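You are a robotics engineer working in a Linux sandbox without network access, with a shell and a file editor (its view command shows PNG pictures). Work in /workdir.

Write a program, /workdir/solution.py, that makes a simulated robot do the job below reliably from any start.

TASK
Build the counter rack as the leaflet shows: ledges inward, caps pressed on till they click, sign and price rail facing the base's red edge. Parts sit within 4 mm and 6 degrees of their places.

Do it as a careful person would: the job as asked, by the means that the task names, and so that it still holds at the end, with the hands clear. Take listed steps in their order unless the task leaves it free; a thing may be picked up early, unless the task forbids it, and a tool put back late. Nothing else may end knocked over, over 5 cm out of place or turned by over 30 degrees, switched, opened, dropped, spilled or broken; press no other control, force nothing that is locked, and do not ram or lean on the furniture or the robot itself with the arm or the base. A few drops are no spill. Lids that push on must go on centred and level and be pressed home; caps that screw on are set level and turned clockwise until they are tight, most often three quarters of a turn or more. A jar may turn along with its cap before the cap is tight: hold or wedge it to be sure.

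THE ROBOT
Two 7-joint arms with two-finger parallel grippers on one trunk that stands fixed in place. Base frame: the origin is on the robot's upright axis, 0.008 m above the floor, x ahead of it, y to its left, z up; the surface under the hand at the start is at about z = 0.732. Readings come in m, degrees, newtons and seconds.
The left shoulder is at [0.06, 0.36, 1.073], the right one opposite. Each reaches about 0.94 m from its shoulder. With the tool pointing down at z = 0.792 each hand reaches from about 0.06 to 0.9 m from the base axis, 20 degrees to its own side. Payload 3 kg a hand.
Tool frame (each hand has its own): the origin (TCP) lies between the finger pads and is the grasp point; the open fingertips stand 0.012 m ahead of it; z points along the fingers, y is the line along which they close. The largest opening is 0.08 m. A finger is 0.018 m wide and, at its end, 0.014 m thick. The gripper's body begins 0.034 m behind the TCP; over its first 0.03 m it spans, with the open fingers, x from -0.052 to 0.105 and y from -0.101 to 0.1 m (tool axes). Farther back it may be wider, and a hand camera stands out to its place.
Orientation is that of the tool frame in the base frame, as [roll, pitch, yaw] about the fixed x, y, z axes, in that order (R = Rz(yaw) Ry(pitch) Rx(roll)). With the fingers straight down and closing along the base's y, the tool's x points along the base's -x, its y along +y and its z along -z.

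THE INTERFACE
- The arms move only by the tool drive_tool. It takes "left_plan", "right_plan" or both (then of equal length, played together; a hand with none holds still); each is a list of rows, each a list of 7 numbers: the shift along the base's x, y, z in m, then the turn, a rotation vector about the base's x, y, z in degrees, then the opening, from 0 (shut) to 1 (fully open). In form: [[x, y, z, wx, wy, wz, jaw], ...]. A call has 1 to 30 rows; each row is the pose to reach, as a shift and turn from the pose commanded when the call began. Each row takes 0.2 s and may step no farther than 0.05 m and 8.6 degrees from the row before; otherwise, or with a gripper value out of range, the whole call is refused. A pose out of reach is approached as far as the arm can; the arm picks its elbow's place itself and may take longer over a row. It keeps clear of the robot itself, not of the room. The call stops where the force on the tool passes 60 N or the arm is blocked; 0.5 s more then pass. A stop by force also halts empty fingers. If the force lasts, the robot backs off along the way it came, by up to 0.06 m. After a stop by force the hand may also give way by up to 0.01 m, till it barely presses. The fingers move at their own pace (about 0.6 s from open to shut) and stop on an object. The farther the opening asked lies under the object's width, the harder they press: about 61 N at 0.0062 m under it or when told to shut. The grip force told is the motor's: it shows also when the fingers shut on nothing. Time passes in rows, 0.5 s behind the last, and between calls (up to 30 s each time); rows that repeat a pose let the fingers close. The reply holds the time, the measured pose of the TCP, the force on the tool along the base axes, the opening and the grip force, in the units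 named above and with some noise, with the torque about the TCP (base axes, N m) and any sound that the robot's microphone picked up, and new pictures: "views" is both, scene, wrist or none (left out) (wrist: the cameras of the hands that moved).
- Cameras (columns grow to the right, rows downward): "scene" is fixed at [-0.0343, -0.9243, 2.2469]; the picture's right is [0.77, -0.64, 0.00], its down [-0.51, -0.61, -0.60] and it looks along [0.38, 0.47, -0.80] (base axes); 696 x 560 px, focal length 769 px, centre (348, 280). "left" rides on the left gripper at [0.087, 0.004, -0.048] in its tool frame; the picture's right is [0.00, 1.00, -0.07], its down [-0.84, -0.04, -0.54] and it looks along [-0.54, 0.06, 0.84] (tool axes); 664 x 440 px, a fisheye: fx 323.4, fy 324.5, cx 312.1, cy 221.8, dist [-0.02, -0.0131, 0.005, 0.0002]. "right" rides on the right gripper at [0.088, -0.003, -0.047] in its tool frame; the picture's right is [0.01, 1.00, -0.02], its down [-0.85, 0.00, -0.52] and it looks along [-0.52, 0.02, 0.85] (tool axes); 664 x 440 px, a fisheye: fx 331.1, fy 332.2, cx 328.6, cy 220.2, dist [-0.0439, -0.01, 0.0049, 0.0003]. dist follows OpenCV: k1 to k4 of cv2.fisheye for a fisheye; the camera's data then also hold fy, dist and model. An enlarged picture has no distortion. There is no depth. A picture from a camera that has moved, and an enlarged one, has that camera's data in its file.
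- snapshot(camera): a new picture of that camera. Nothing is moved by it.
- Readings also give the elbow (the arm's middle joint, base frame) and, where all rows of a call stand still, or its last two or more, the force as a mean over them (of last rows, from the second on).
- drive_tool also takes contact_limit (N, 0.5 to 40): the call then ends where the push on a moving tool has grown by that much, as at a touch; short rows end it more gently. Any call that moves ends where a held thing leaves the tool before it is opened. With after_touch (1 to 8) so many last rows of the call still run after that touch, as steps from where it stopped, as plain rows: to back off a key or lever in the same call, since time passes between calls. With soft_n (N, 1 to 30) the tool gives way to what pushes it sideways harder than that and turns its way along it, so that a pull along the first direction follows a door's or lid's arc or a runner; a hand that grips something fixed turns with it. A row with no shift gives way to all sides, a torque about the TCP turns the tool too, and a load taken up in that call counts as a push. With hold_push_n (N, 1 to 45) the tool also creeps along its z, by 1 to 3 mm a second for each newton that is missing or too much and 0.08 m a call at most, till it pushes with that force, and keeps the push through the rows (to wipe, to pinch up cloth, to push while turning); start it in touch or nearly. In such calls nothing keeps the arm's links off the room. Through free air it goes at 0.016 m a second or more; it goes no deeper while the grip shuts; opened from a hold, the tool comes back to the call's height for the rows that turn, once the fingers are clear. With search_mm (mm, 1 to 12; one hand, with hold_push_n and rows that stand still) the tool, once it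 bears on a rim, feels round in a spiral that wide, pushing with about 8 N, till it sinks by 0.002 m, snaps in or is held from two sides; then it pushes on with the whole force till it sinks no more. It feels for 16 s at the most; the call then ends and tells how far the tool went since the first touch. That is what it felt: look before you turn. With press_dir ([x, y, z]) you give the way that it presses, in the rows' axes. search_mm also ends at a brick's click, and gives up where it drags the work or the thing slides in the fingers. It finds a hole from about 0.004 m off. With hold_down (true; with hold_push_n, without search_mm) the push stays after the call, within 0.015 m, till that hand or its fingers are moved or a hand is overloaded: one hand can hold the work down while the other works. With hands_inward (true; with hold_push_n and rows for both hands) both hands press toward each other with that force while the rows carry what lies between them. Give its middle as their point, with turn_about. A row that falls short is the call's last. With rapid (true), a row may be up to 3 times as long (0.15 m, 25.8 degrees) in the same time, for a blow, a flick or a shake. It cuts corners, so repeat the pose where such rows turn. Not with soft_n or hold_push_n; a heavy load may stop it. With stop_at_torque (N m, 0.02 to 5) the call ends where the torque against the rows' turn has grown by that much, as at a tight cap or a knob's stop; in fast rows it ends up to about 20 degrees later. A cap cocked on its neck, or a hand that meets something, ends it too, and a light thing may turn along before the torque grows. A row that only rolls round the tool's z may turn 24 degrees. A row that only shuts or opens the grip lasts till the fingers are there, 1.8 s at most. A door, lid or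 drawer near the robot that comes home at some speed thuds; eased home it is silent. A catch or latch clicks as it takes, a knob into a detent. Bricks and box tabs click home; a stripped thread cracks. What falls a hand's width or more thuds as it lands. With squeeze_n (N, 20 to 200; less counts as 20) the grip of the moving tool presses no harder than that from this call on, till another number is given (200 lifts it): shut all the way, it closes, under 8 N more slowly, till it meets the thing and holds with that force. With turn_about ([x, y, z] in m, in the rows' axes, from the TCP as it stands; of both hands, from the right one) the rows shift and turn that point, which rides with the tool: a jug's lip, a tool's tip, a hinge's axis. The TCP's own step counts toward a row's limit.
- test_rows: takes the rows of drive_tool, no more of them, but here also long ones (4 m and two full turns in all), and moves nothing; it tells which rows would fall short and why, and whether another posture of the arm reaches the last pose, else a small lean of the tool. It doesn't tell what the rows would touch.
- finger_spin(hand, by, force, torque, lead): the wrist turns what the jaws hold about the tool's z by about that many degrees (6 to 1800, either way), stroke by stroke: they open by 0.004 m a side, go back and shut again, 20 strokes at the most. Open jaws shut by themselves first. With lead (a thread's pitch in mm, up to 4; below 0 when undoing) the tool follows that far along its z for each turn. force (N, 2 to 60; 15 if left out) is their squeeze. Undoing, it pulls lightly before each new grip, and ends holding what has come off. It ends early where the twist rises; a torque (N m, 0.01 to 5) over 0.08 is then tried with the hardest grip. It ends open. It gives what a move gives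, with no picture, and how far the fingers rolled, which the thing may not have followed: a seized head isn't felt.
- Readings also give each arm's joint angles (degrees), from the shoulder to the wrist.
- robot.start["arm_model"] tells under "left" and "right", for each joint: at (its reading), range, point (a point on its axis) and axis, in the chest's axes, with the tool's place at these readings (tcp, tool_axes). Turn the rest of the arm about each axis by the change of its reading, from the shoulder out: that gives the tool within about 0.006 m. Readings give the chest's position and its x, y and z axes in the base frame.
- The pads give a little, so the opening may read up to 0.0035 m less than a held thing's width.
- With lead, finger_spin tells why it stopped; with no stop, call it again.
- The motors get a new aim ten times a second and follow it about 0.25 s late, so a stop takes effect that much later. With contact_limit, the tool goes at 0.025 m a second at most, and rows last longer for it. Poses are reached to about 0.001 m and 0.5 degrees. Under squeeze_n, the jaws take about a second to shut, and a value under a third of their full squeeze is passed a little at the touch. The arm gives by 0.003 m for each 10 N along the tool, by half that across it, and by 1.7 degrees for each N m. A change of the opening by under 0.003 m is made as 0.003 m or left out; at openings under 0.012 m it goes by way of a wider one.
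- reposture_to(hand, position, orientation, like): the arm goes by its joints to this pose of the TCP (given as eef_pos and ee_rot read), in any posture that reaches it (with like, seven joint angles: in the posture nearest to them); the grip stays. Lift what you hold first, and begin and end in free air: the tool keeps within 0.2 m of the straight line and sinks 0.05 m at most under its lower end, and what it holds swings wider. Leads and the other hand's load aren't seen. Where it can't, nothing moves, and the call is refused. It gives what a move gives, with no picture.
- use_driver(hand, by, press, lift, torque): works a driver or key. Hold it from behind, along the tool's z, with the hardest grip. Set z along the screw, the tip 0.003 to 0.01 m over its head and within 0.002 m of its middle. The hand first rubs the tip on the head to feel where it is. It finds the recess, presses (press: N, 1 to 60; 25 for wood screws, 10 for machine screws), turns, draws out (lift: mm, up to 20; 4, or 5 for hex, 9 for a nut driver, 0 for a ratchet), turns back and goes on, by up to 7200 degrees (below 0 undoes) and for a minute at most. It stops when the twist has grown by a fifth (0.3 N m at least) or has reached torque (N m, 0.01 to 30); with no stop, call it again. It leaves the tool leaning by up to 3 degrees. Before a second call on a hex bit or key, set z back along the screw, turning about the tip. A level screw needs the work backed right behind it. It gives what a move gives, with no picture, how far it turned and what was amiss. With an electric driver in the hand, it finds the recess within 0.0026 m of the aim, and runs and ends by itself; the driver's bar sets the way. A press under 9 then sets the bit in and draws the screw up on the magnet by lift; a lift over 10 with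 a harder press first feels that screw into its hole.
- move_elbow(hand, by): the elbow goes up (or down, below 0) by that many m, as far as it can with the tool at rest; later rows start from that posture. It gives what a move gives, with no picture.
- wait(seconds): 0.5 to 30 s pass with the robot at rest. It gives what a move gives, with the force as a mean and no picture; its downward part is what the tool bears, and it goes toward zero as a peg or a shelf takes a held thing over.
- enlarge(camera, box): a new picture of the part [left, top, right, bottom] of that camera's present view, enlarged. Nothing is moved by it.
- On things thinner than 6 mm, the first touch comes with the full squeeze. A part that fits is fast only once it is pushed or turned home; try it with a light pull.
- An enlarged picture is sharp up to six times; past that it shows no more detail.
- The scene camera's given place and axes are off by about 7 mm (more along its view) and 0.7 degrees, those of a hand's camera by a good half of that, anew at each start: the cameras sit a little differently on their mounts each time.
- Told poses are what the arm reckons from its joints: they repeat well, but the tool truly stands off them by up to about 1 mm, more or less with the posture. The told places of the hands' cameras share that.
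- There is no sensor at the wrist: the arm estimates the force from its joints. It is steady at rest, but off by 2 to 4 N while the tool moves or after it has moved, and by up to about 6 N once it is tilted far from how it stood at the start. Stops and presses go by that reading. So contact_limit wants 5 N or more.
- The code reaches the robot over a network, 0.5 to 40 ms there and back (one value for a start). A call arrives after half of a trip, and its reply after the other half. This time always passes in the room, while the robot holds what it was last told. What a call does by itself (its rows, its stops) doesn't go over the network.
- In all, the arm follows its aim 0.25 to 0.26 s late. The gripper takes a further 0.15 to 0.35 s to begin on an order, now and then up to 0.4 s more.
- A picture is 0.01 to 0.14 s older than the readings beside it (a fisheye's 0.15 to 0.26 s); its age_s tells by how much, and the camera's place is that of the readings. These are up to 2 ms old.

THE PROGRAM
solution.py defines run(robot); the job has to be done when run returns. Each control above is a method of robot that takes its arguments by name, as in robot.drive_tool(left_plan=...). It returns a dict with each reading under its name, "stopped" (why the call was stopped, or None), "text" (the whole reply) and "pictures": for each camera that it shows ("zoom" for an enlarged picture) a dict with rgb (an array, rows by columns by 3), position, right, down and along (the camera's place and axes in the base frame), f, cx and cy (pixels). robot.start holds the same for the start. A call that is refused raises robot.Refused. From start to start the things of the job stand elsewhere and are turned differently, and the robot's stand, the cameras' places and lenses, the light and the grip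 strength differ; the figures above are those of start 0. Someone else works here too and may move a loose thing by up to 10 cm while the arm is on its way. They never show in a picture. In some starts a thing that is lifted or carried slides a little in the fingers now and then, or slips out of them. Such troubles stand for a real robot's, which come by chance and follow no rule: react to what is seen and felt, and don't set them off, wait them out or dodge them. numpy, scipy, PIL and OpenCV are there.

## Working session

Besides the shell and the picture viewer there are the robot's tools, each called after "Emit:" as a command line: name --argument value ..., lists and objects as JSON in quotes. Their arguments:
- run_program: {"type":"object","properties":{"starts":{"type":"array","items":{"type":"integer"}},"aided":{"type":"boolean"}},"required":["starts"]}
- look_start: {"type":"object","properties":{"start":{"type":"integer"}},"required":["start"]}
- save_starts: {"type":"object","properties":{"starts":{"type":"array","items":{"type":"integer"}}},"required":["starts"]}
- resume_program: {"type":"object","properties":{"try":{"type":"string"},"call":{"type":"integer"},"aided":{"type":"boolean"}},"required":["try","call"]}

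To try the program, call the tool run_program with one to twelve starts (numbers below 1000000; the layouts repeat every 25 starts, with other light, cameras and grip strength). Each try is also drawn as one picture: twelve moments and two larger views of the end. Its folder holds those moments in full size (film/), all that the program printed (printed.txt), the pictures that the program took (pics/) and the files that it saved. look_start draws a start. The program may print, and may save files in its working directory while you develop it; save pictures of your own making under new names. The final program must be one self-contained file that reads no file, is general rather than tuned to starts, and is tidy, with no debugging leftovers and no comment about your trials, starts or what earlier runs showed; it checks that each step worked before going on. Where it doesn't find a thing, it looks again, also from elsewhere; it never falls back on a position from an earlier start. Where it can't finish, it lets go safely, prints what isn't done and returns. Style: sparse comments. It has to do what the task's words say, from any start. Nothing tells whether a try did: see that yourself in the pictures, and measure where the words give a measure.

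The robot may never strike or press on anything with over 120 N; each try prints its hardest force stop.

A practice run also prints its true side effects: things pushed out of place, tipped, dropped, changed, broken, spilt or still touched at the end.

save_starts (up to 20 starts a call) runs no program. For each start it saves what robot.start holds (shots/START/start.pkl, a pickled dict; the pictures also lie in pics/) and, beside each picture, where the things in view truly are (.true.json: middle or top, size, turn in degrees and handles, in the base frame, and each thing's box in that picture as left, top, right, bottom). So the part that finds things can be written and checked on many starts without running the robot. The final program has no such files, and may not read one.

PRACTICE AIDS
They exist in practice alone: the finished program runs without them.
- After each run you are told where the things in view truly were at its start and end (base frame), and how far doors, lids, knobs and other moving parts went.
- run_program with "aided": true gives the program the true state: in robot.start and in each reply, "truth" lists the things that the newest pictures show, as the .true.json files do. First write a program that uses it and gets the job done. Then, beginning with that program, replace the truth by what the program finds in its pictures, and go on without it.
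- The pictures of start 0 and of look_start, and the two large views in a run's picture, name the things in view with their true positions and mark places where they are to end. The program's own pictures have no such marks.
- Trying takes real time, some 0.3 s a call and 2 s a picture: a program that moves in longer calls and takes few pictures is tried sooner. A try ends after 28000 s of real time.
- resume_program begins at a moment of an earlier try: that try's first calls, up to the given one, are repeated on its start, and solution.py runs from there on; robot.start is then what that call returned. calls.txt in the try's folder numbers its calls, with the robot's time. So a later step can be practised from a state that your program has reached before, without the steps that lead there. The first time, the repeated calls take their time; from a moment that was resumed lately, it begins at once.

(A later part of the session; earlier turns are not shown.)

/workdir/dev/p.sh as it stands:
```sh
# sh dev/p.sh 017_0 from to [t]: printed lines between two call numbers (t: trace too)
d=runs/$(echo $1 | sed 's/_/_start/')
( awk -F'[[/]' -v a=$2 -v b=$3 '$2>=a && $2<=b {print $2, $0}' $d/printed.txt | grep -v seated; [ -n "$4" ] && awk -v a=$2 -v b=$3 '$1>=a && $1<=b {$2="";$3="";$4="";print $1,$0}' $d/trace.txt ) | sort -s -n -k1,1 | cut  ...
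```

```bash
cd /workdir; sh dev/p.sh 041_301 0 700 | grep -vE "leg|track|grip|located|width|confirm" | cut -c1-140 | head -48
```

```text
[75/22] base [0.76 0.09] [array([0.66, 0.02]), array([0.66, 0.02])] 1.6
[75/22] take long beam right [0.62 0.   0.76] 0 [23.49  0.   20.7 ] [ 0.  0. -1.]
[85/23] set down long beam [ 0.69 -0.37] 0
[96/25] base [0.76 0.09] [array([0.66, 0.02]), array([0.66, 0.02])] 1.6
[96/25] take long beam right [0.55 0.02 0.76] 0 [23.49  0.   20.7 ] [ 0.  0. -1.]
[105/26] set down long beam [ 0.69 -0.41] 0
[119/28] base [0.76 0.09] [array([0.66, 0.02]), array([0.66, 0.02])] 1.6
[119/28] take short beam right [ 0.81 -0.12  0.76] 0 [-0.61  0.   20.67] [ 0.09  0.   -1.  ]
[129/29] set down short beam [ 0.73 -0.46] 0
[140/31] base [0.76 0.09] [array([ 0.67, -0.03]), array([ 0.67, -0.03])] 0.0
[140/31] take long beam right [ 0.66 -0.24  0.76] 0 [23.49  0.   20.7 ] [ 0.  0. -1.]
[151/32] set down long beam [ 0.69 -0.49] 0
[162/34] base [0.76 0.09] [array([ 0.67, -0.03]), array([ 0.67, -0.03])] 0.0
[162/34] take short beam right [ 0.82 -0.18  0.76] 0 [-12.91   1.93  27.18] [ 0.17 -0.28 -0.95]
[172/35] set down short beam [ 0.68 -0.28] 0
[180/36]    slid 0.77 0.94 [0.17]
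[186/37] base [0.76 0.09] [array([ 0.67, -0.03]), array([ 0.67, -0.03])] 0.0
[186/37] take short beam right [ 0.82 -0.08  0.76] 0 [-1.22  0.   20.6 ] [ 0.17  0.   -0.98]
[195/38] set down short beam [ 0.65 -0.53] 0
[207/40] base [0.76 0.09] [array([ 0.67, -0.03]), array([ 0.67, -0.03])] 0.0
[207/40] take cap right [ 0.7  -0.19  0.75] 0 [ 0.    0.   15.32] [ 0.  0. -1.]
[217/41] set down cap [ 0.59 -0.33] 0
[228/43] base [0.76 0.09] [array([ 0.67, -0.03]), array([ 0.67, -0.03])] 0.0
[228/43] take cap right [ 0.67 -0.11  0.75] 0 [ 0.    0.   15.32] [ 0.  0. -1.]
[239/44] set down cap [0.59 0.2 ] 0
[250/46] base [0.76 0.09] [array([ 0.67, -0.03]), array([ 0.67, -0.03])] 0.0
[271/48]    jogged 0.73 0.73 [-1.04  1.16]
[290/50]    rack 0.83 [-0.22 -1.48] 0.52
[290/50]    costs [[0.3, 0.3, 0.4, 0.3], [0.3, 0.3, 0.4, 0.3], [0.6, 0.6, 0.6, 0.6], [0.7, 0.7, 2.3, 2.3]]
[290/50] take post right [ 0.8  -0.29  0.84] 0 [  0.     0.   163.59] [ 0.  0. -1.]
[298/51] mount post 4 right
[327/57]    costs [[0.3, 0.3, 0.5], [0.7, 0.6, 0.6], [0.7, 0.7, 2.3]]
[327/57] take post right [ 0.82 -0.35  0.84] 0 [  0.     0.   163.59] [ 0.  0. -1.]
[336/58] mount post 1 right
[357/64]    costs [[0.6, 0.6], [0.7, 2.3]]
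[357/64] take post right [ 0.85 -0.26  0.84] 0 [  0.     1.22 166.42] [-0.   -0.17 -0.98]
[364/65] mount post 3 right
[389/71]    costs [[0.7]]
[389/71] take post right [ 0.88 -0.32  0.84] 0 [ -1.81   0.   166.29] [ 0.26  0.   -0.97]
[397/72] mount post 2 right
[418/78]    costs [[99, 99], [99, 99], [99, 99], [99, 99]]
[418/78] take short beam right [ 0.65 -0.53  0.76] 0 [ 0.   0.  20.7] [ 0.  0. -1.]
[427/79] set down short beam [ 0.65 -0.53] 0
[436/81]    costs [[99, 99], [99, 99], [99, 99], [99, 99]]
[436/81] take short beam right [ 0.65 -0.53  0.76] 0 [ 0.   0.  20.7] [ 0.  0. -1.]
[443/82] set down short beam [ 0.65 -0.53] 0
[452/84]    costs [[99, 99], [99, 99], [99, 99], [99, 99]]
[452/84] take short beam right [ 0.65 -0.53  0.76] 0 [ 0.   0.  20.7] [ 0.  0. -1.]
```

```bash
cd /workdir && export OMP_NUM_THREADS=1; cat src/f_rack.py; sed -n 1,94p src/d_arm.py; for r in runs/04[01]_start*; do echo $r $(grep -A1 "costs" $r/printed.txt | grep -B1 "take short" | head -2 | cut -c1-100 | tr '\n' ' '); done
```

```text
# ---------------------------------------------------------------- the rack

SIDES = ("right", "rear", "left", "front")


class Seat:
    """A part's place in the rack. The way in is given as (outward, upward) in mm, and ends where it is let go."""

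    def __init__(self, name, kind, place, steps):
        self.name, self.kind, self.place, self.steps = name, kind, place, steps
        self.thing, self.tilt = None, 0.0

    def way(self, symmetry):
        return [self.place() @ shift(0, -out * MM, up * MM) @ symmetry for out, up in self.steps]

    def nearest(self, thing):
        return min((self.place() @ symmetry for symmetry in self.kind.symmetries), key=lambda T: apart(T, thing.pose)[1])

    def holds(self, thing):
        place = thing.moved(self.nearest(thing))
        return np.linalg.norm(thing.centre - place.centre) < 3.5 * MM and apart(thing.pose, place.pose)[1] < 6


class Rack:
    """The leaflet's steps, each a list of seats that are filled from one kind of part."""

    def __init__(self, base):
        self.base, fill = base, functools.partial
        way = [(0, 60), (0, 36), (0, 0)]
        self.posts = [Seat(f"post {k + 1}", POST, fill(base.frame, 70 * i, 115 * j, 12, 90 * k), way)
                      for k, (i, j) in enumerate(CORNERS)]
        self.steps = [self.posts]
        # Between the short sides' posts the hand gets only just deep enough to start a beam in its pockets.
        shy = np.interp(base.scale, (0.97, 1.02), (8, 11))
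        for tier, height in zip(("lower", "upper"), TIERS):
            beams = []
            for k, side in enumerate(SIDES):
                kind, out, drop = (LONG, 16, 0) if k % 2 else (SHORT, 35, shy)
                way = [(out, 150), (out, 23), (0, 23), (0, drop)] if tier == "lower" else [(0, 65), (0, 42), (0, 0)]
                beams.append(Seat(f"{tier} {side} beam", kind, fill(self.beam_place, k, height), way))
            way = [(0, up) for up in ((150, 130, 108, 18, 0) if tier == "lower" else (60, 39, 0))]
            self.steps += [beams[0::2], beams[1::2], [Seat(f"{tier} board", BOARD, fill(self.board_place, height), way)]]
        way = [(0, 45), (0, 19), (0, 0)]
        self.carriers, (self.top_board,) = self.steps[-2:]
        self.steps += [[Seat(f"cap {k + 1}", CAP, fill(self.place_on, post, 166), [(0, 45), (0, 14), (0, 0)])
                        for k, post in enumerate(self.posts)],
                       [Seat("sign", SIGN, fill(self.place_on, beams[1], 11.6, 180), way)],
                       [Seat("price rail", RAIL, fill(self.place_on, beams[3], 11.6), way)]]
        self.seats = sum(self.steps, [])
        self.sign = self.seats[-2]

    @staticmethod
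    def place_on(seat, height, yaw=0):
        return seat.thing.frame(z=height, yaw=yaw)

    def beam_place(self, k, height):
        a, b = (self.place_on(self.posts[n % 4], height + 20)[:3, 3] for n in (k, k + 1))
        return upright(*(a + b)[:2] / 2, self.base.frame(z=12 + height)[2, 3], np.degrees(np.arctan2(*(b - a)[1::-1])))

    def board_place(self, height):
        rear, front = (self.beam_place(k, height + 3) for k in (1, 3))
        return upright(*(rear + front)[:3, 3] / 2, yaw_of(rear) + wrap(yaw_of(front) - yaw_of(rear), 180) / 2)

    @property
    def things(self):
        return [self.base, *(seat.thing for seat in self.seats if seat.thing)]

    @property
    def corners(self):
        return np.concatenate([thing.corners for thing in self.things])

    def open_seats(self):
        """The empty seats of the first step that is not complete."""
        return next(filter(None, ([seat for seat in step if not seat.thing] for step in self.steps)), [])

    def bears_nothing(self, seat):
        """Whether no later step rests on the seat's part."""
        step = next(k for k, step in enumerate(self.steps) if seat in step)
        return seat.kind in (CAP, SIGN) or not any(later.thing for later in sum(self.steps[step + 1:], []))

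    def track(self, views, others, slack=3 * MM):
        """Fits the rack as one body; returns how well the views bear it out."""
        frame = self.things[:5]
        motion = fit_together(views, frame, np.array([1, 1, 0, 0, 0, 0.5]) * slack / MM, others, slack, self.base.pose)
        for thing in self.things[5:]:
            thing.pose = motion @ thing.pose
        return support(views, frame, others)

    def register(self, view, others):
        """Corrects the aim of a distant camera by the rack that it shows."""
        copies = [thing.moved(thing.pose) for thing in self.things]
        others = [other for other in others if other not in self.things] + copies[5:]
        view.pose = inv(fit_together([view], copies[:5], (0, 0, 0, 0.2, 0.2, 0), others, 3 * MM, view.pose)) @ view.pose

    def take_up_play(self, views, others):
        """Fits how the posts lean in their sockets and the top beams in their pockets."""
        for seat in self.posts:
            if seat.thing:
                fit_pose(views, seat.thing, (0, 0, 0, 0.2, 0.2, 0.4), others, 2 * MM, seat.thing.frame(z=15))
        # The board on their ledges tips the beams inward as far as the pockets allow.
        for seat in self.carriers if self.top_board.thing else []:
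            seat.thing.pose = seat.place() @ shift(z=5 * MM) @ turn(EX, -3.5) @ shift(z=-5 * MM)
            fit_pose(views, seat.thing, (0.5, 0.5, 0, 0, 0, 0.1), others, 2 * MM)


def finished_rack(base):
    rack = Rack(base)
    for seat in rack.seats:
        seat.thing = Thing(seat.kind, seat.place(), base.scale)
    return rack


# ---------------------------------------------------------------- arms

DOWN = pose(np.diag([-1.0, 1.0, -1.0]))
Posture = namedtuple("Posture", "elbow wrist spare_reach roll bend spin forearm")


def tool_pose(at, yaw=0.0, pitch=0.0, roll=0.0):
    """Fingers down and the camera toward the robot at zero; pitch lifts the camera's side."""
    return upright(*at, yaw) @ DOWN @ turn(EY, pitch) @ turn(EX, roll)


def lean_and_yaw(T):
    axis = np.cross(-EZ, T[:3, 2])
    lean = unit(axis) * np.arctan2(np.linalg.norm(axis), -T[2, 2])
    return lean, yaw_of(twist([0, 0, 0, *-lean]) @ T @ DOWN)


def fingers(tool, width):
    return [Thing(FINGER, tool @ turn(EZ, side) @ shift(y=width / 2)) for side in (0, 180)]


def drive_arms(robot, plans, **options):
    """Plays each arm's poses as rows; returns why the arms stopped short, or None."""
    for row in range(0, max(map(len, plans.values())), 30):
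        parts = {arm: poses[row:row + 30] for arm, poses in plans.items()}
        reply = robot.drive_tool(**{f"{arm.hand}_plan": arm.rows(part) for arm, part in parts.items()}, **options)
        stopped = reply["stopped"] or next(iter(re.findall("out of reach|leant on something", reply["text"])), None)
        for arm, part in parts.items():
            arm.read(reply)
            arm.aim = arm.pose if stopped else part[-1]
            arm.check_hold()
        if stopped:
            return stopped
    return None


class Arm:
    def __init__(self, robot, hand):
        self.robot, self.hand = robot, hand
        start = robot.start
        model = start["arm_model"][hand]
        chest = pose(np.transpose(start["chest axes"]), start["chest position"])
        self.points, self.axes = apply(chest, model["point"]), np.array(model["axis"]) @ chest[:3, :3].T
        self.rest, self.spin_range = np.array(model["at"]), model["range"][6]
        self.offsets, self.misses, self.balks = np.zeros(7), [], 0
        self.held, self.grip, self.heard, self.lookout = None, np.eye(4), "", None
        self.read(start)
        self.aim, self.jaw = self.pose, self.width
        self.shoulder, elbow, wrist = self.points[[0, 3, 5]]
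        self.upper, self.fore = np.linalg.norm(elbow - self.shoulder), np.linalg.norm(wrist - elbow)
        self.droop = np.arccos(abs(unit(wrist - elbow) @ self.axes[4]))
        wrist = apply(inv(self.pose), wrist)
        self.crank, self.neck = np.hypot(*wrist[:2]), -wrist[2]
        self.sense = np.sign(self.axes[6] @ self.pose[:3, 2])
        self.side = np.sign(self.shoulder[1])
        self.lens = View(start["pictures"][hand])
        self.bracket = inv(self.pose) @ self.lens.told
        self.tune(np.eye(4), np.zeros(7))

    def tune(self, mount, offsets):
        self.mount, self.offsets = mount, offsets
        self.body = Kind("hand", hand_pieces(self.camera))

    def read(self, reply):
        def own(name):
            return np.array(reply[f"{self.hand}_{name}"], float)

        told = pose(Rotation.from_euler("xyz", own("ee_rot"), degrees=True).as_matrix(), own("eef_pos"))
        self.force, self.width = own("contact_force"), float(own("gripper_width"))
        T, self.screws = np.eye(4), np.zeros((7, 6))
        for k, angle in enumerate(own("joint angles") - self.rest):
            axis = T[:3, :3] @ self.axes[k]
            self.screws[k] = *np.cross(apply(T, self.points[k]), axis), *axis
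            T = T @ pose(at=self.points[k]) @ turn(self.axes[k], angle) @ pose(at=-self.points[k])
        self.told, self.reply = told, reply
        self.heard += reply["text"]
        if self.held:
            self.held.pose = self.pose @ self.grip

    def check_hold(self):
        if self.held and self.width < MM:
            thing, self.held = self.held, None
            thing.lost = True
            raise Trouble(f"a {thing.kind.name} slipped out of the fingers")

    @property
    def pose(self):
        return twist(self.offsets @ self.screws) @ self.told

    @property
    def camera(self):
        return self.bracket @ self.mount
runs/040_start19 [378/76] costs [[3.2, 3.4], [2.2, 2.1], [2.2, 2.7], [7.5, 99.0]] [378/76] take short beam right [ 0.78 -0.27 0.76] 0 [30.12 0. 27.42] [ 0.26 -0. -0.97]
runs/040_start20 [385/79] costs [[1.6, 3.0], [2.1, 99.0], [1.6, 3.0], [99.0, 99.0]] [385/79] take short beam right [ 0.74 -0.46 0.75] 0 [-35.05 0. 19.68] [-0.34 0. -0.94]
runs/040_start21 [342/66] costs [[2.5, 2.7], [3.2, 4.3], [2.5, 2.7], [3.2, 3.6]] [342/66] take short beam right [ 0.74 -0.32 0.75] 0 [-36.12 0. 27.76] [-0.34 0. -0.94]
runs/040_start214 [388/72] costs [[3.0, 3.0], [99.0, 99.0], [1.9, 1.8], [1.8, 1.7]] [388/72] take short beam right [ 0.75 -0.37 0.74] 0 [-40.1 0. 25.37] [-0.42 0. -0.91]
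runs/040_start22 [397/75] costs [[2.1, 2.1], [2.1, 2.1], [2.1, 2.1], [6.8, 7.8]] [397/75] take short beam right [ 0.73 -0.46 0.74] 0 [-36.43 0. 25.02] [-0.34 0. -0.94]
runs/040_start23 [334/66] costs [[6.0, 6.1], [3.3, 3.3], [3.3, 3.3], [3.9, 6.0]] [334/66] take short beam right [ 0.74 -0.4 0.75] 0 [-40.87 0. 24.45] [-0.42 0. -0.91]
runs/040_start24 [282/60] costs [[3.4, 3.3], [3.1, 3.2], [3.2, 3.1], [2.5, 2.6]] [282/60] take short beam right [ 0.77 -0.32 0.75] 0 [-36.03 0. 27.71] [-0.34 0. -0.94]
runs/041_start300 [395/78] costs [[3.2, 3.2], [3.2, 3.2], [3.2, 3.2], [3.2, 3.2]] [395/78] take short beam right [ 0.6 -0.6 0.74] 0 [-40.1 0. 28.38] [-0.42 0. -0.91]
runs/041_start301 [418/78] costs [[99, 99], [99, 99], [99, 99], [99, 99]] [418/78] take short beam right [ 0.65 -0.53 0.76] 0 [ 0. 0. 20.7] [ 0. 0. -1.]
runs/041_start302 [391/72] costs [[1.9, 2.0], [3.7, 4.0], [2.0, 2.0], [2.0, 2.0]] [391/72] take short beam right [ 0.74 -0.45 0.75] 0 [-36.02 0. 24.82] [-0.34 0. -0.94]
runs/041_start303 [333/66] costs [[3.2, 2.8], [3.9, 4.0], [3.2, 2.8], [4.0, 5.1]] [333/66] take short beam right [ 0.74 -0.51 0.75] 0 [-39.27 0. 27.95] [-0.42 0. -0.91]
runs/041_start304 [390/72] costs [[6.0, 6.2], [5.0, 5.3], [6.0, 6.4], [6.1, 99.0]] [390/72] take short beam right [ 0.63 -0.52 0.75] 0 [-46.11 0. 28.34] [-0.5 0. -0.87]
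runs/041_start305 [340/66] costs [[5.2, 99.0], [4.0, 4.0], [4.0, 4.0], [5.3, 99.0]] [340/66] take short beam right [ 0.71 -0.44 0.76] 0 [-40.78 0. 30.76] [-0.42 0. -0.91]
runs/041_start306 [435/83] costs [[4.1, 4.1], [5.5, 5.8], [5.5, 99.0], [5.5, 99.0]] [435/83] take short beam right [ 0.63 -0.54 0.75] 0 [-39.38 0. 29.97] [-0.42 0. -0.91]
```

```bash
cd /workdir && ls && wc -l src/* && cat src/j_job*
```

```text
data
dev
final.sh
mk.sh
mont.py
pics
runs
shots
solution.py
src
start0
   217 src/a_core.py
   356 src/b_fit.py
   225 src/c_find.py
   109 src/c_fine.py
   158 src/c_hunt.py
   260 src/d_arm.py
   318 src/e_plan.py
   112 src/f_rack.py
   277 src/g_cell.py
   393 src/h_handle.py
   287 src/j_job.py
  2712 total


# ---------------------------------------------------------------- the job

PATIENCE = 75


def footprint(points):
    return cv2.convexHull(np.float32(points[:, :2] / MM))


def cross(a, b):
    return cv2.intersectConvexConvex(a, b)[0] > 0


class Job(Fitter):
    def __init__(self, robot):
        super().__init__(robot)
        self.sited, self.doubtful, self.cleared = False, False, set()

    @property
    def dear(self):
        """The cost from which a change of grip is better than going straight to the seat."""
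        return 9 + MISSED * sum(len(arm.misses) for arm in self.arms)

    def strays(self):
        """The loose things that have tumbled or lie on the rack, the topmost first."""
        base = footprint(self.rack.base.corners)
        found = [thing for thing in self.loose if tilt_of(thing.pose) > 8 or cross(footprint(thing.corners), base)]
        return sorted(found, key=lambda thing: -thing.centre[2])

    def covers_others(self, thing):
        return any(cross(footprint(thing.corners), footprint(other.corners))
                   for other in [self.rack.base, *self.loose] if other is not thing)

    def places_aside(self, arm, thing, hold):
        for rest in sorted(thing.kind.resting_poses(), key=lambda T: -T[2, :3] @ thing.pose[2, :3])[:3]:
            yield from self.handy_places(arm, thing, hold, rest[:3, :3])

    def set_down_somewhere(self, arm, places):
        """Sets the held thing down at the first of the places that it has a way to; False if there is none."""
        room, tried = self.room(), []
        for place in places:
            if all(np.any(np.greater(apart(place, other), (0.03, 20))) for other in tried):
                if room.route(arm, arm.aim, raised(place, 0.04) @ inv(arm.grip)):
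                    self.set_down(arm, place)
                    return True
                tried.append(place)
            if len(tried) > 12:
                break
        return False

    def take_away(self, thing):
        """Takes a thing that is in the way, if a hand can and has room to put it aside."""
        for arm in self.arms[::1 if thing.kind in (BOARD, RAIL, SIGN) else -1]:
            _, grasp = best_grasp(self.source(arm, thing, all_grasps(thing)))
            if grasp and next(self.places_aside(arm, thing, grasp), None) is not None:
                self.take(arm, thing, grasp)
                self.cleared.add(thing)
                return True
        return False

    def remoteness(self, centre):
        """What it costs the hands to build the rack there."""
        return sum((max(0, np.linalg.norm((centre - arm.shoulder)[:2]) - easy) / 0.02) ** 2
                   for arm, easy in zip(self.arms, (0.72, 0.685)))

    def plan_site(self):
        """Where to slide the base so that both hands reach it: its poses on the way and the ground it covers."""
        base, best = self.rack.base, (np.inf,)
        outline = base.world(box(0.103, 0.148, 0.0))
        others = [(thing.kind, footprint(thing.corners)) for thing in self.besides(*self.rack.things)]
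        for x, y, bent in itertools.product(np.arange(0.56, 0.75, 0.005), np.arange(-0.12, 0.15, 0.005), (0, 1)):
            move = np.append((x, y) - base.pose[:2, 3], 0)
            cost = self.remoteness(base.pose[:3, 3] + move) + np.linalg.norm(move) + 2 * abs(move[1]) + 0.1 * bent
            if cost < best[0] and self.bench.margin(outline + move).min() > 0:
                moves = [0 * move, move * (1, 1 - bent, 1), move]
                ground = [np.vstack([base.corners + a, outline + b]) for a, b in zip(moves, moves[1:])]
                cost += sum({LONG: 1, SHORT: 1, CAP: 0.7, BOARD: 3}.get(kind, np.inf) for kind, hull in others
                            if any(cross(hull, footprint(points)) for points in ground))
                if cost < best[0]:
                    best = cost, [pose(at=m) @ base.pose for m in moves], ground
        if best[0] == np.inf:
            self.palette = None
            raise Trouble("the base can't be brought within reach")
        return best[1:]

    def slide_base(self, way):
        base, room = self.rack.base, self.room(*self.rack.things)
        for arm in self.arms:
            grasps = [grasp for grasp in grasps_for(BASE, self.scale)
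                      if arm.side * base.pose[1, :3] @ grasp.tool[:3, 3] > 0]
            _, grasp = best_grasp(self.source(arm, base, grasps), Station(room, arm, grasps, carrying(grasps, way)))
            if grasp:
                self.seize(arm, base, grasp)
        stops = [raised(way[0], 4 * MM), *(raised(T, 4 * MM) for T in way[1:]), way[-1]]
        moves = filled_in([way[0], *stops], 7 * MM) @ inv(way[0])
        holders = [arm for arm in self.arms if not arm.jaw]
        base.lost = True
        if not holders or drive_arms(self.robot, {arm: moves @ arm.aim for arm in holders}):
            raise Trouble("the base does not slide")
        base.lost = False
        self.relocate(base, moves[-1] @ base.pose)
        for arm in holders:
            arm.let_go()
            arm.go(raised(arm.aim, 0.04))
            arm.lookout = None
        self.check_rack(2)

    def prepare_site(self):
        """Clears the base's way and the space round it, and then slides it within reach of both hands."""
        base = self.rack.base
        way, ground = self.plan_site()
        self.planned = finished_rack(base.moved(way[-1])).things[:-2]
        self.reserved = [self.planned[0].world(box(0.11, 0.17, 0.0)), *ground]
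        print('base',base.pose[:2,3],[T[:2,3] for T in way[1:]],round(self.remoteness(way[-1][:3,3]),1))  #D
        for thing in self.strays() + sorted(self.loose, key=lambda thing: (-thing.radius, thing.centre[1])):
            in_way = any(cross(footprint(thing.corners), footprint(points)) for points in ground)
            if (in_way or self.shut_in(thing)) and self.take_away(thing):
                return
            if in_way:
                raise Trouble(f"a {thing.kind.name} can't be cleared out of the base's way")
        self.slide_base(way)
        self.sited, self.reserved = apart(base.pose, way[-1])[0] < 0.012, self.reserved[:1]

    def shut_in(self, thing):
        """Whether the finished rack would stand too close to the thing to take it."""
        if np.linalg.norm(thing.centre - self.planned[0].centre) > 0.35 or thing.kind is POST:
            return False
        arm, grasps = self.nearer_arm(thing.centre), all_grasps(thing)
        built_in = [self.rack.base, *(post for post in self.things if post.kind is POST)]
        free, hemmed = (best_grasp(self.source(arm, thing, grasps, self.room(*built_in, parts=parts)))[0]
                        for parts in ([], self.planned))
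        return hemmed > free + (20 if thing in self.cleared else 2.5)

    def fetch(self, seats):
        """Takes the next part, after any that has strayed or is about to be shut in."""
        kind = seats[0].kind
        due = [thing for thing in self.loose if thing.kind is kind]
        if kind is POST and any(self.shut_in(thing) and self.take_away(thing) for thing in self.loose):
            return
        for thing in self.strays():
            if thing in due and (plan := self.choose([thing], seats)):
                break
            if self.covers_others(thing) and self.take_away(thing):
                return
        else:
            plan = self.choose(due, seats)
        if kind in (SIGN, RAIL) and due[0].in_stand and (not plan or plan[2].cost > 1.4) and self.draw_stand():
            return
        if plan:
            arm, thing, grasp, seats = plan
            self.take(arm, thing, grasp)
            self.deliver(arm, seats)
        elif not any(self.work_free(thing) for thing in due if not thing.in_stand):
            for thing in due:
                thing.lost = True
            raise Trouble(f"no hand can take a {kind.name}")

    def choose(self, things, seats):
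        """Which part to take, and how: arm, thing, grasp and the seats that it is meant for."""
        plans, grasps = {}, all_grasps(things[0]) if len(things) == 1 else grasps_for(seats[0].kind, self.scale)
        for arm in self.arms:
            sources = [self.source(arm, thing, grasps) for thing in things]
            for target, seat, _ in self.targets(arm, grasps, seats):
                for i, source in enumerate(sources):
                    cost, grasp = best_grasp(target, source)
                    if cost < plans.get((i, seats.index(seat)), [np.inf])[0]:
                        plans[i, seats.index(seat)] = cost, arm, things[i], grasp, [seat]
        costs = [[plans.get((i, j), [99])[0] for j in range(len(seats))] for i in range(len(things))]
        print('   costs',np.round(costs,1).tolist())  #D
        chosen = [plans[pair] for pair in zip(*linear_sum_assignment(costs)) if plans.get(pair, [np.inf])[0] < self.dear]
        if chosen:
            return min(chosen, key=lambda plan: np.linalg.norm(plan[2].centre - plan[1].shoulder))[1:]
        plans = [(*self.plan_detour(arm, thing, seats), seats) for arm in self.arms for thing in things]
        cost, *plan = min(plans, key=first)
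        return plan if cost < np.inf else None

    def plan_detour(self, arm, thing, seats):
        """Cost and way to take a thing that has to change its grip before it can be mounted."""
        best = np.inf, arm, thing, None
        source = self.source(arm, thing, all_grasps(thing))
        for _ in range(25):
            cost, grasp = best_grasp(source)
            if cost >= best[0]:
                break
            cost += 0 if from_above(grasp) else min(self.plan_passing(arm, grasp, seats)[0], 30)
            best = min(best, (cost, arm, thing, grasp), key=first)
            source.shun(hover(thing, grasp, 0), np.inf)
        return best

    def deliver(self, arm, seats):
        """Mounts the held thing, or changes the grip on it, or puts it aside if it isn't due."""
        thing = arm.held
        if self.sited and seats and thing.kind is seats[0].kind:
            cost, seat, symmetry = min(((best_grasp(target)[0], seat, symmetry) for target, seat, symmetry
                                        in self.targets(arm, [arm.hold], seats, 1.2 * MM)), key=first)
            if cost < np.inf and arm.balks < 2:
                return self.mount(arm, seat, symmetry)
            if from_above(arm.hold) and self.set_down_somewhere(arm, self.places_to_regrip(arm, seats)):
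                return
            if arm.balks < 4 and self.pass_over(arm, seats):
                return
        if not self.set_down_somewhere(arm, self.places_aside(arm, thing, arm.hold)):
            raise Trouble(f"there is no room to put a {thing.kind.name} down")

    def places_to_regrip(self, arm, seats):
        """Places to stand the held thing on, from which a hand can take it straight to a seat."""
        thing, grasps = arm.held, grasps_for(arm.held.kind, self.scale)
        targets = [target for taker in self.arms for target, _, _ in self.targets(taker, grasps, seats)]
        targets, tried = [target for target in targets if best_grasp(target)[1]], []
        for place in self.handy_places(arm, thing, arm.hold, np.eye(3), (0.06, 0.035, 0.021)):
            if all(np.any(np.greater(apart(place, other), (0.03, 40))) for other in tried):
                tried.append(place)
                stood = thing.moved(place)
                sources = {taker: self.source(taker, stood, grasps, self.room(parts=[stood])) for taker in self.arms}
                if any(best_grasp(target, sources[target.arm])[0] < min(best_grasp(target)[0] + 2, self.dear - 0.5)
                       for target in targets):
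                    yield place

    def step(self):
        """Does what the state of the work calls for next."""
        holder = next((arm for arm in self.arms if arm.held), None)
        for arm in self.arms:
            if not arm.held and not arm.jaw:
                arm.let_go()
        if not self.palette:
            self.survey()
        elif self.lost:
            self.search(max(self.lost, key=lambda thing: thing.radius))
        elif self.doubtful:
            self.check_rack(4 if self.rack.things[1:] else 2)
            self.doubtful = False
            if self.sited and not self.rack.things[1:]:
                self.sited = apart(self.rack.base.pose, self.planned[0].pose)[0] < 0.015
        elif holder:
            self.deliver(holder, self.rack.open_seats())
        elif not self.sited:
            self.prepare_site()
        else:
            self.fetch(self.rack.open_seats())

    def build(self):
        """Works till the rack is complete and looked over, or till it makes no more headway."""
        headway, patience = 0, PATIENCE
        while patience > 0:
            patience -= 1
            try:
                if not self.palette or self.rack.open_seats() or self.lost:
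                    self.step()
                else:
                    self.check_rack(4)
                    if self.rack.sign.tilt < 5:
                        return True
                    self.straighten(self.rack.sign)
            except Exception as trouble:
                print(f"Setback: {trouble}")
                if not isinstance(trouble,Trouble): print(__import__('traceback').format_exc()[-900:])  #D
                self.doubtful, patience = bool(self.palette), patience - 2
            if self.rack and len(self.rack.things) + self.sited > headway:
                headway, patience = len(self.rack.things) + self.sited, PATIENCE
                for arm in self.arms:
                    arm.misses.clear()
        return False

    def withdraw(self):
        for arm in sorted(self.arms, key=lambda arm: not arm.held):
            try:
                if arm.held:
                    self.deliver(arm, [])
                elif not arm.jaw:
                    arm.let_go()
                self.park(arm)
            except (Trouble, self.robot.Refused) as trouble:
                print(f"Setback: {trouble}")


def run(robot):
    job = Job(robot)
    done = job.build()
    job.withdraw()
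    if done:
        print("The rack is built.")
    elif job.rack:
        print("Not done:", ", ".join(seat.name for seat in job.rack.seats if not seat.thing) or "the last check")
    else:
        print("Not done: the whole rack, as its parts were not found")
```

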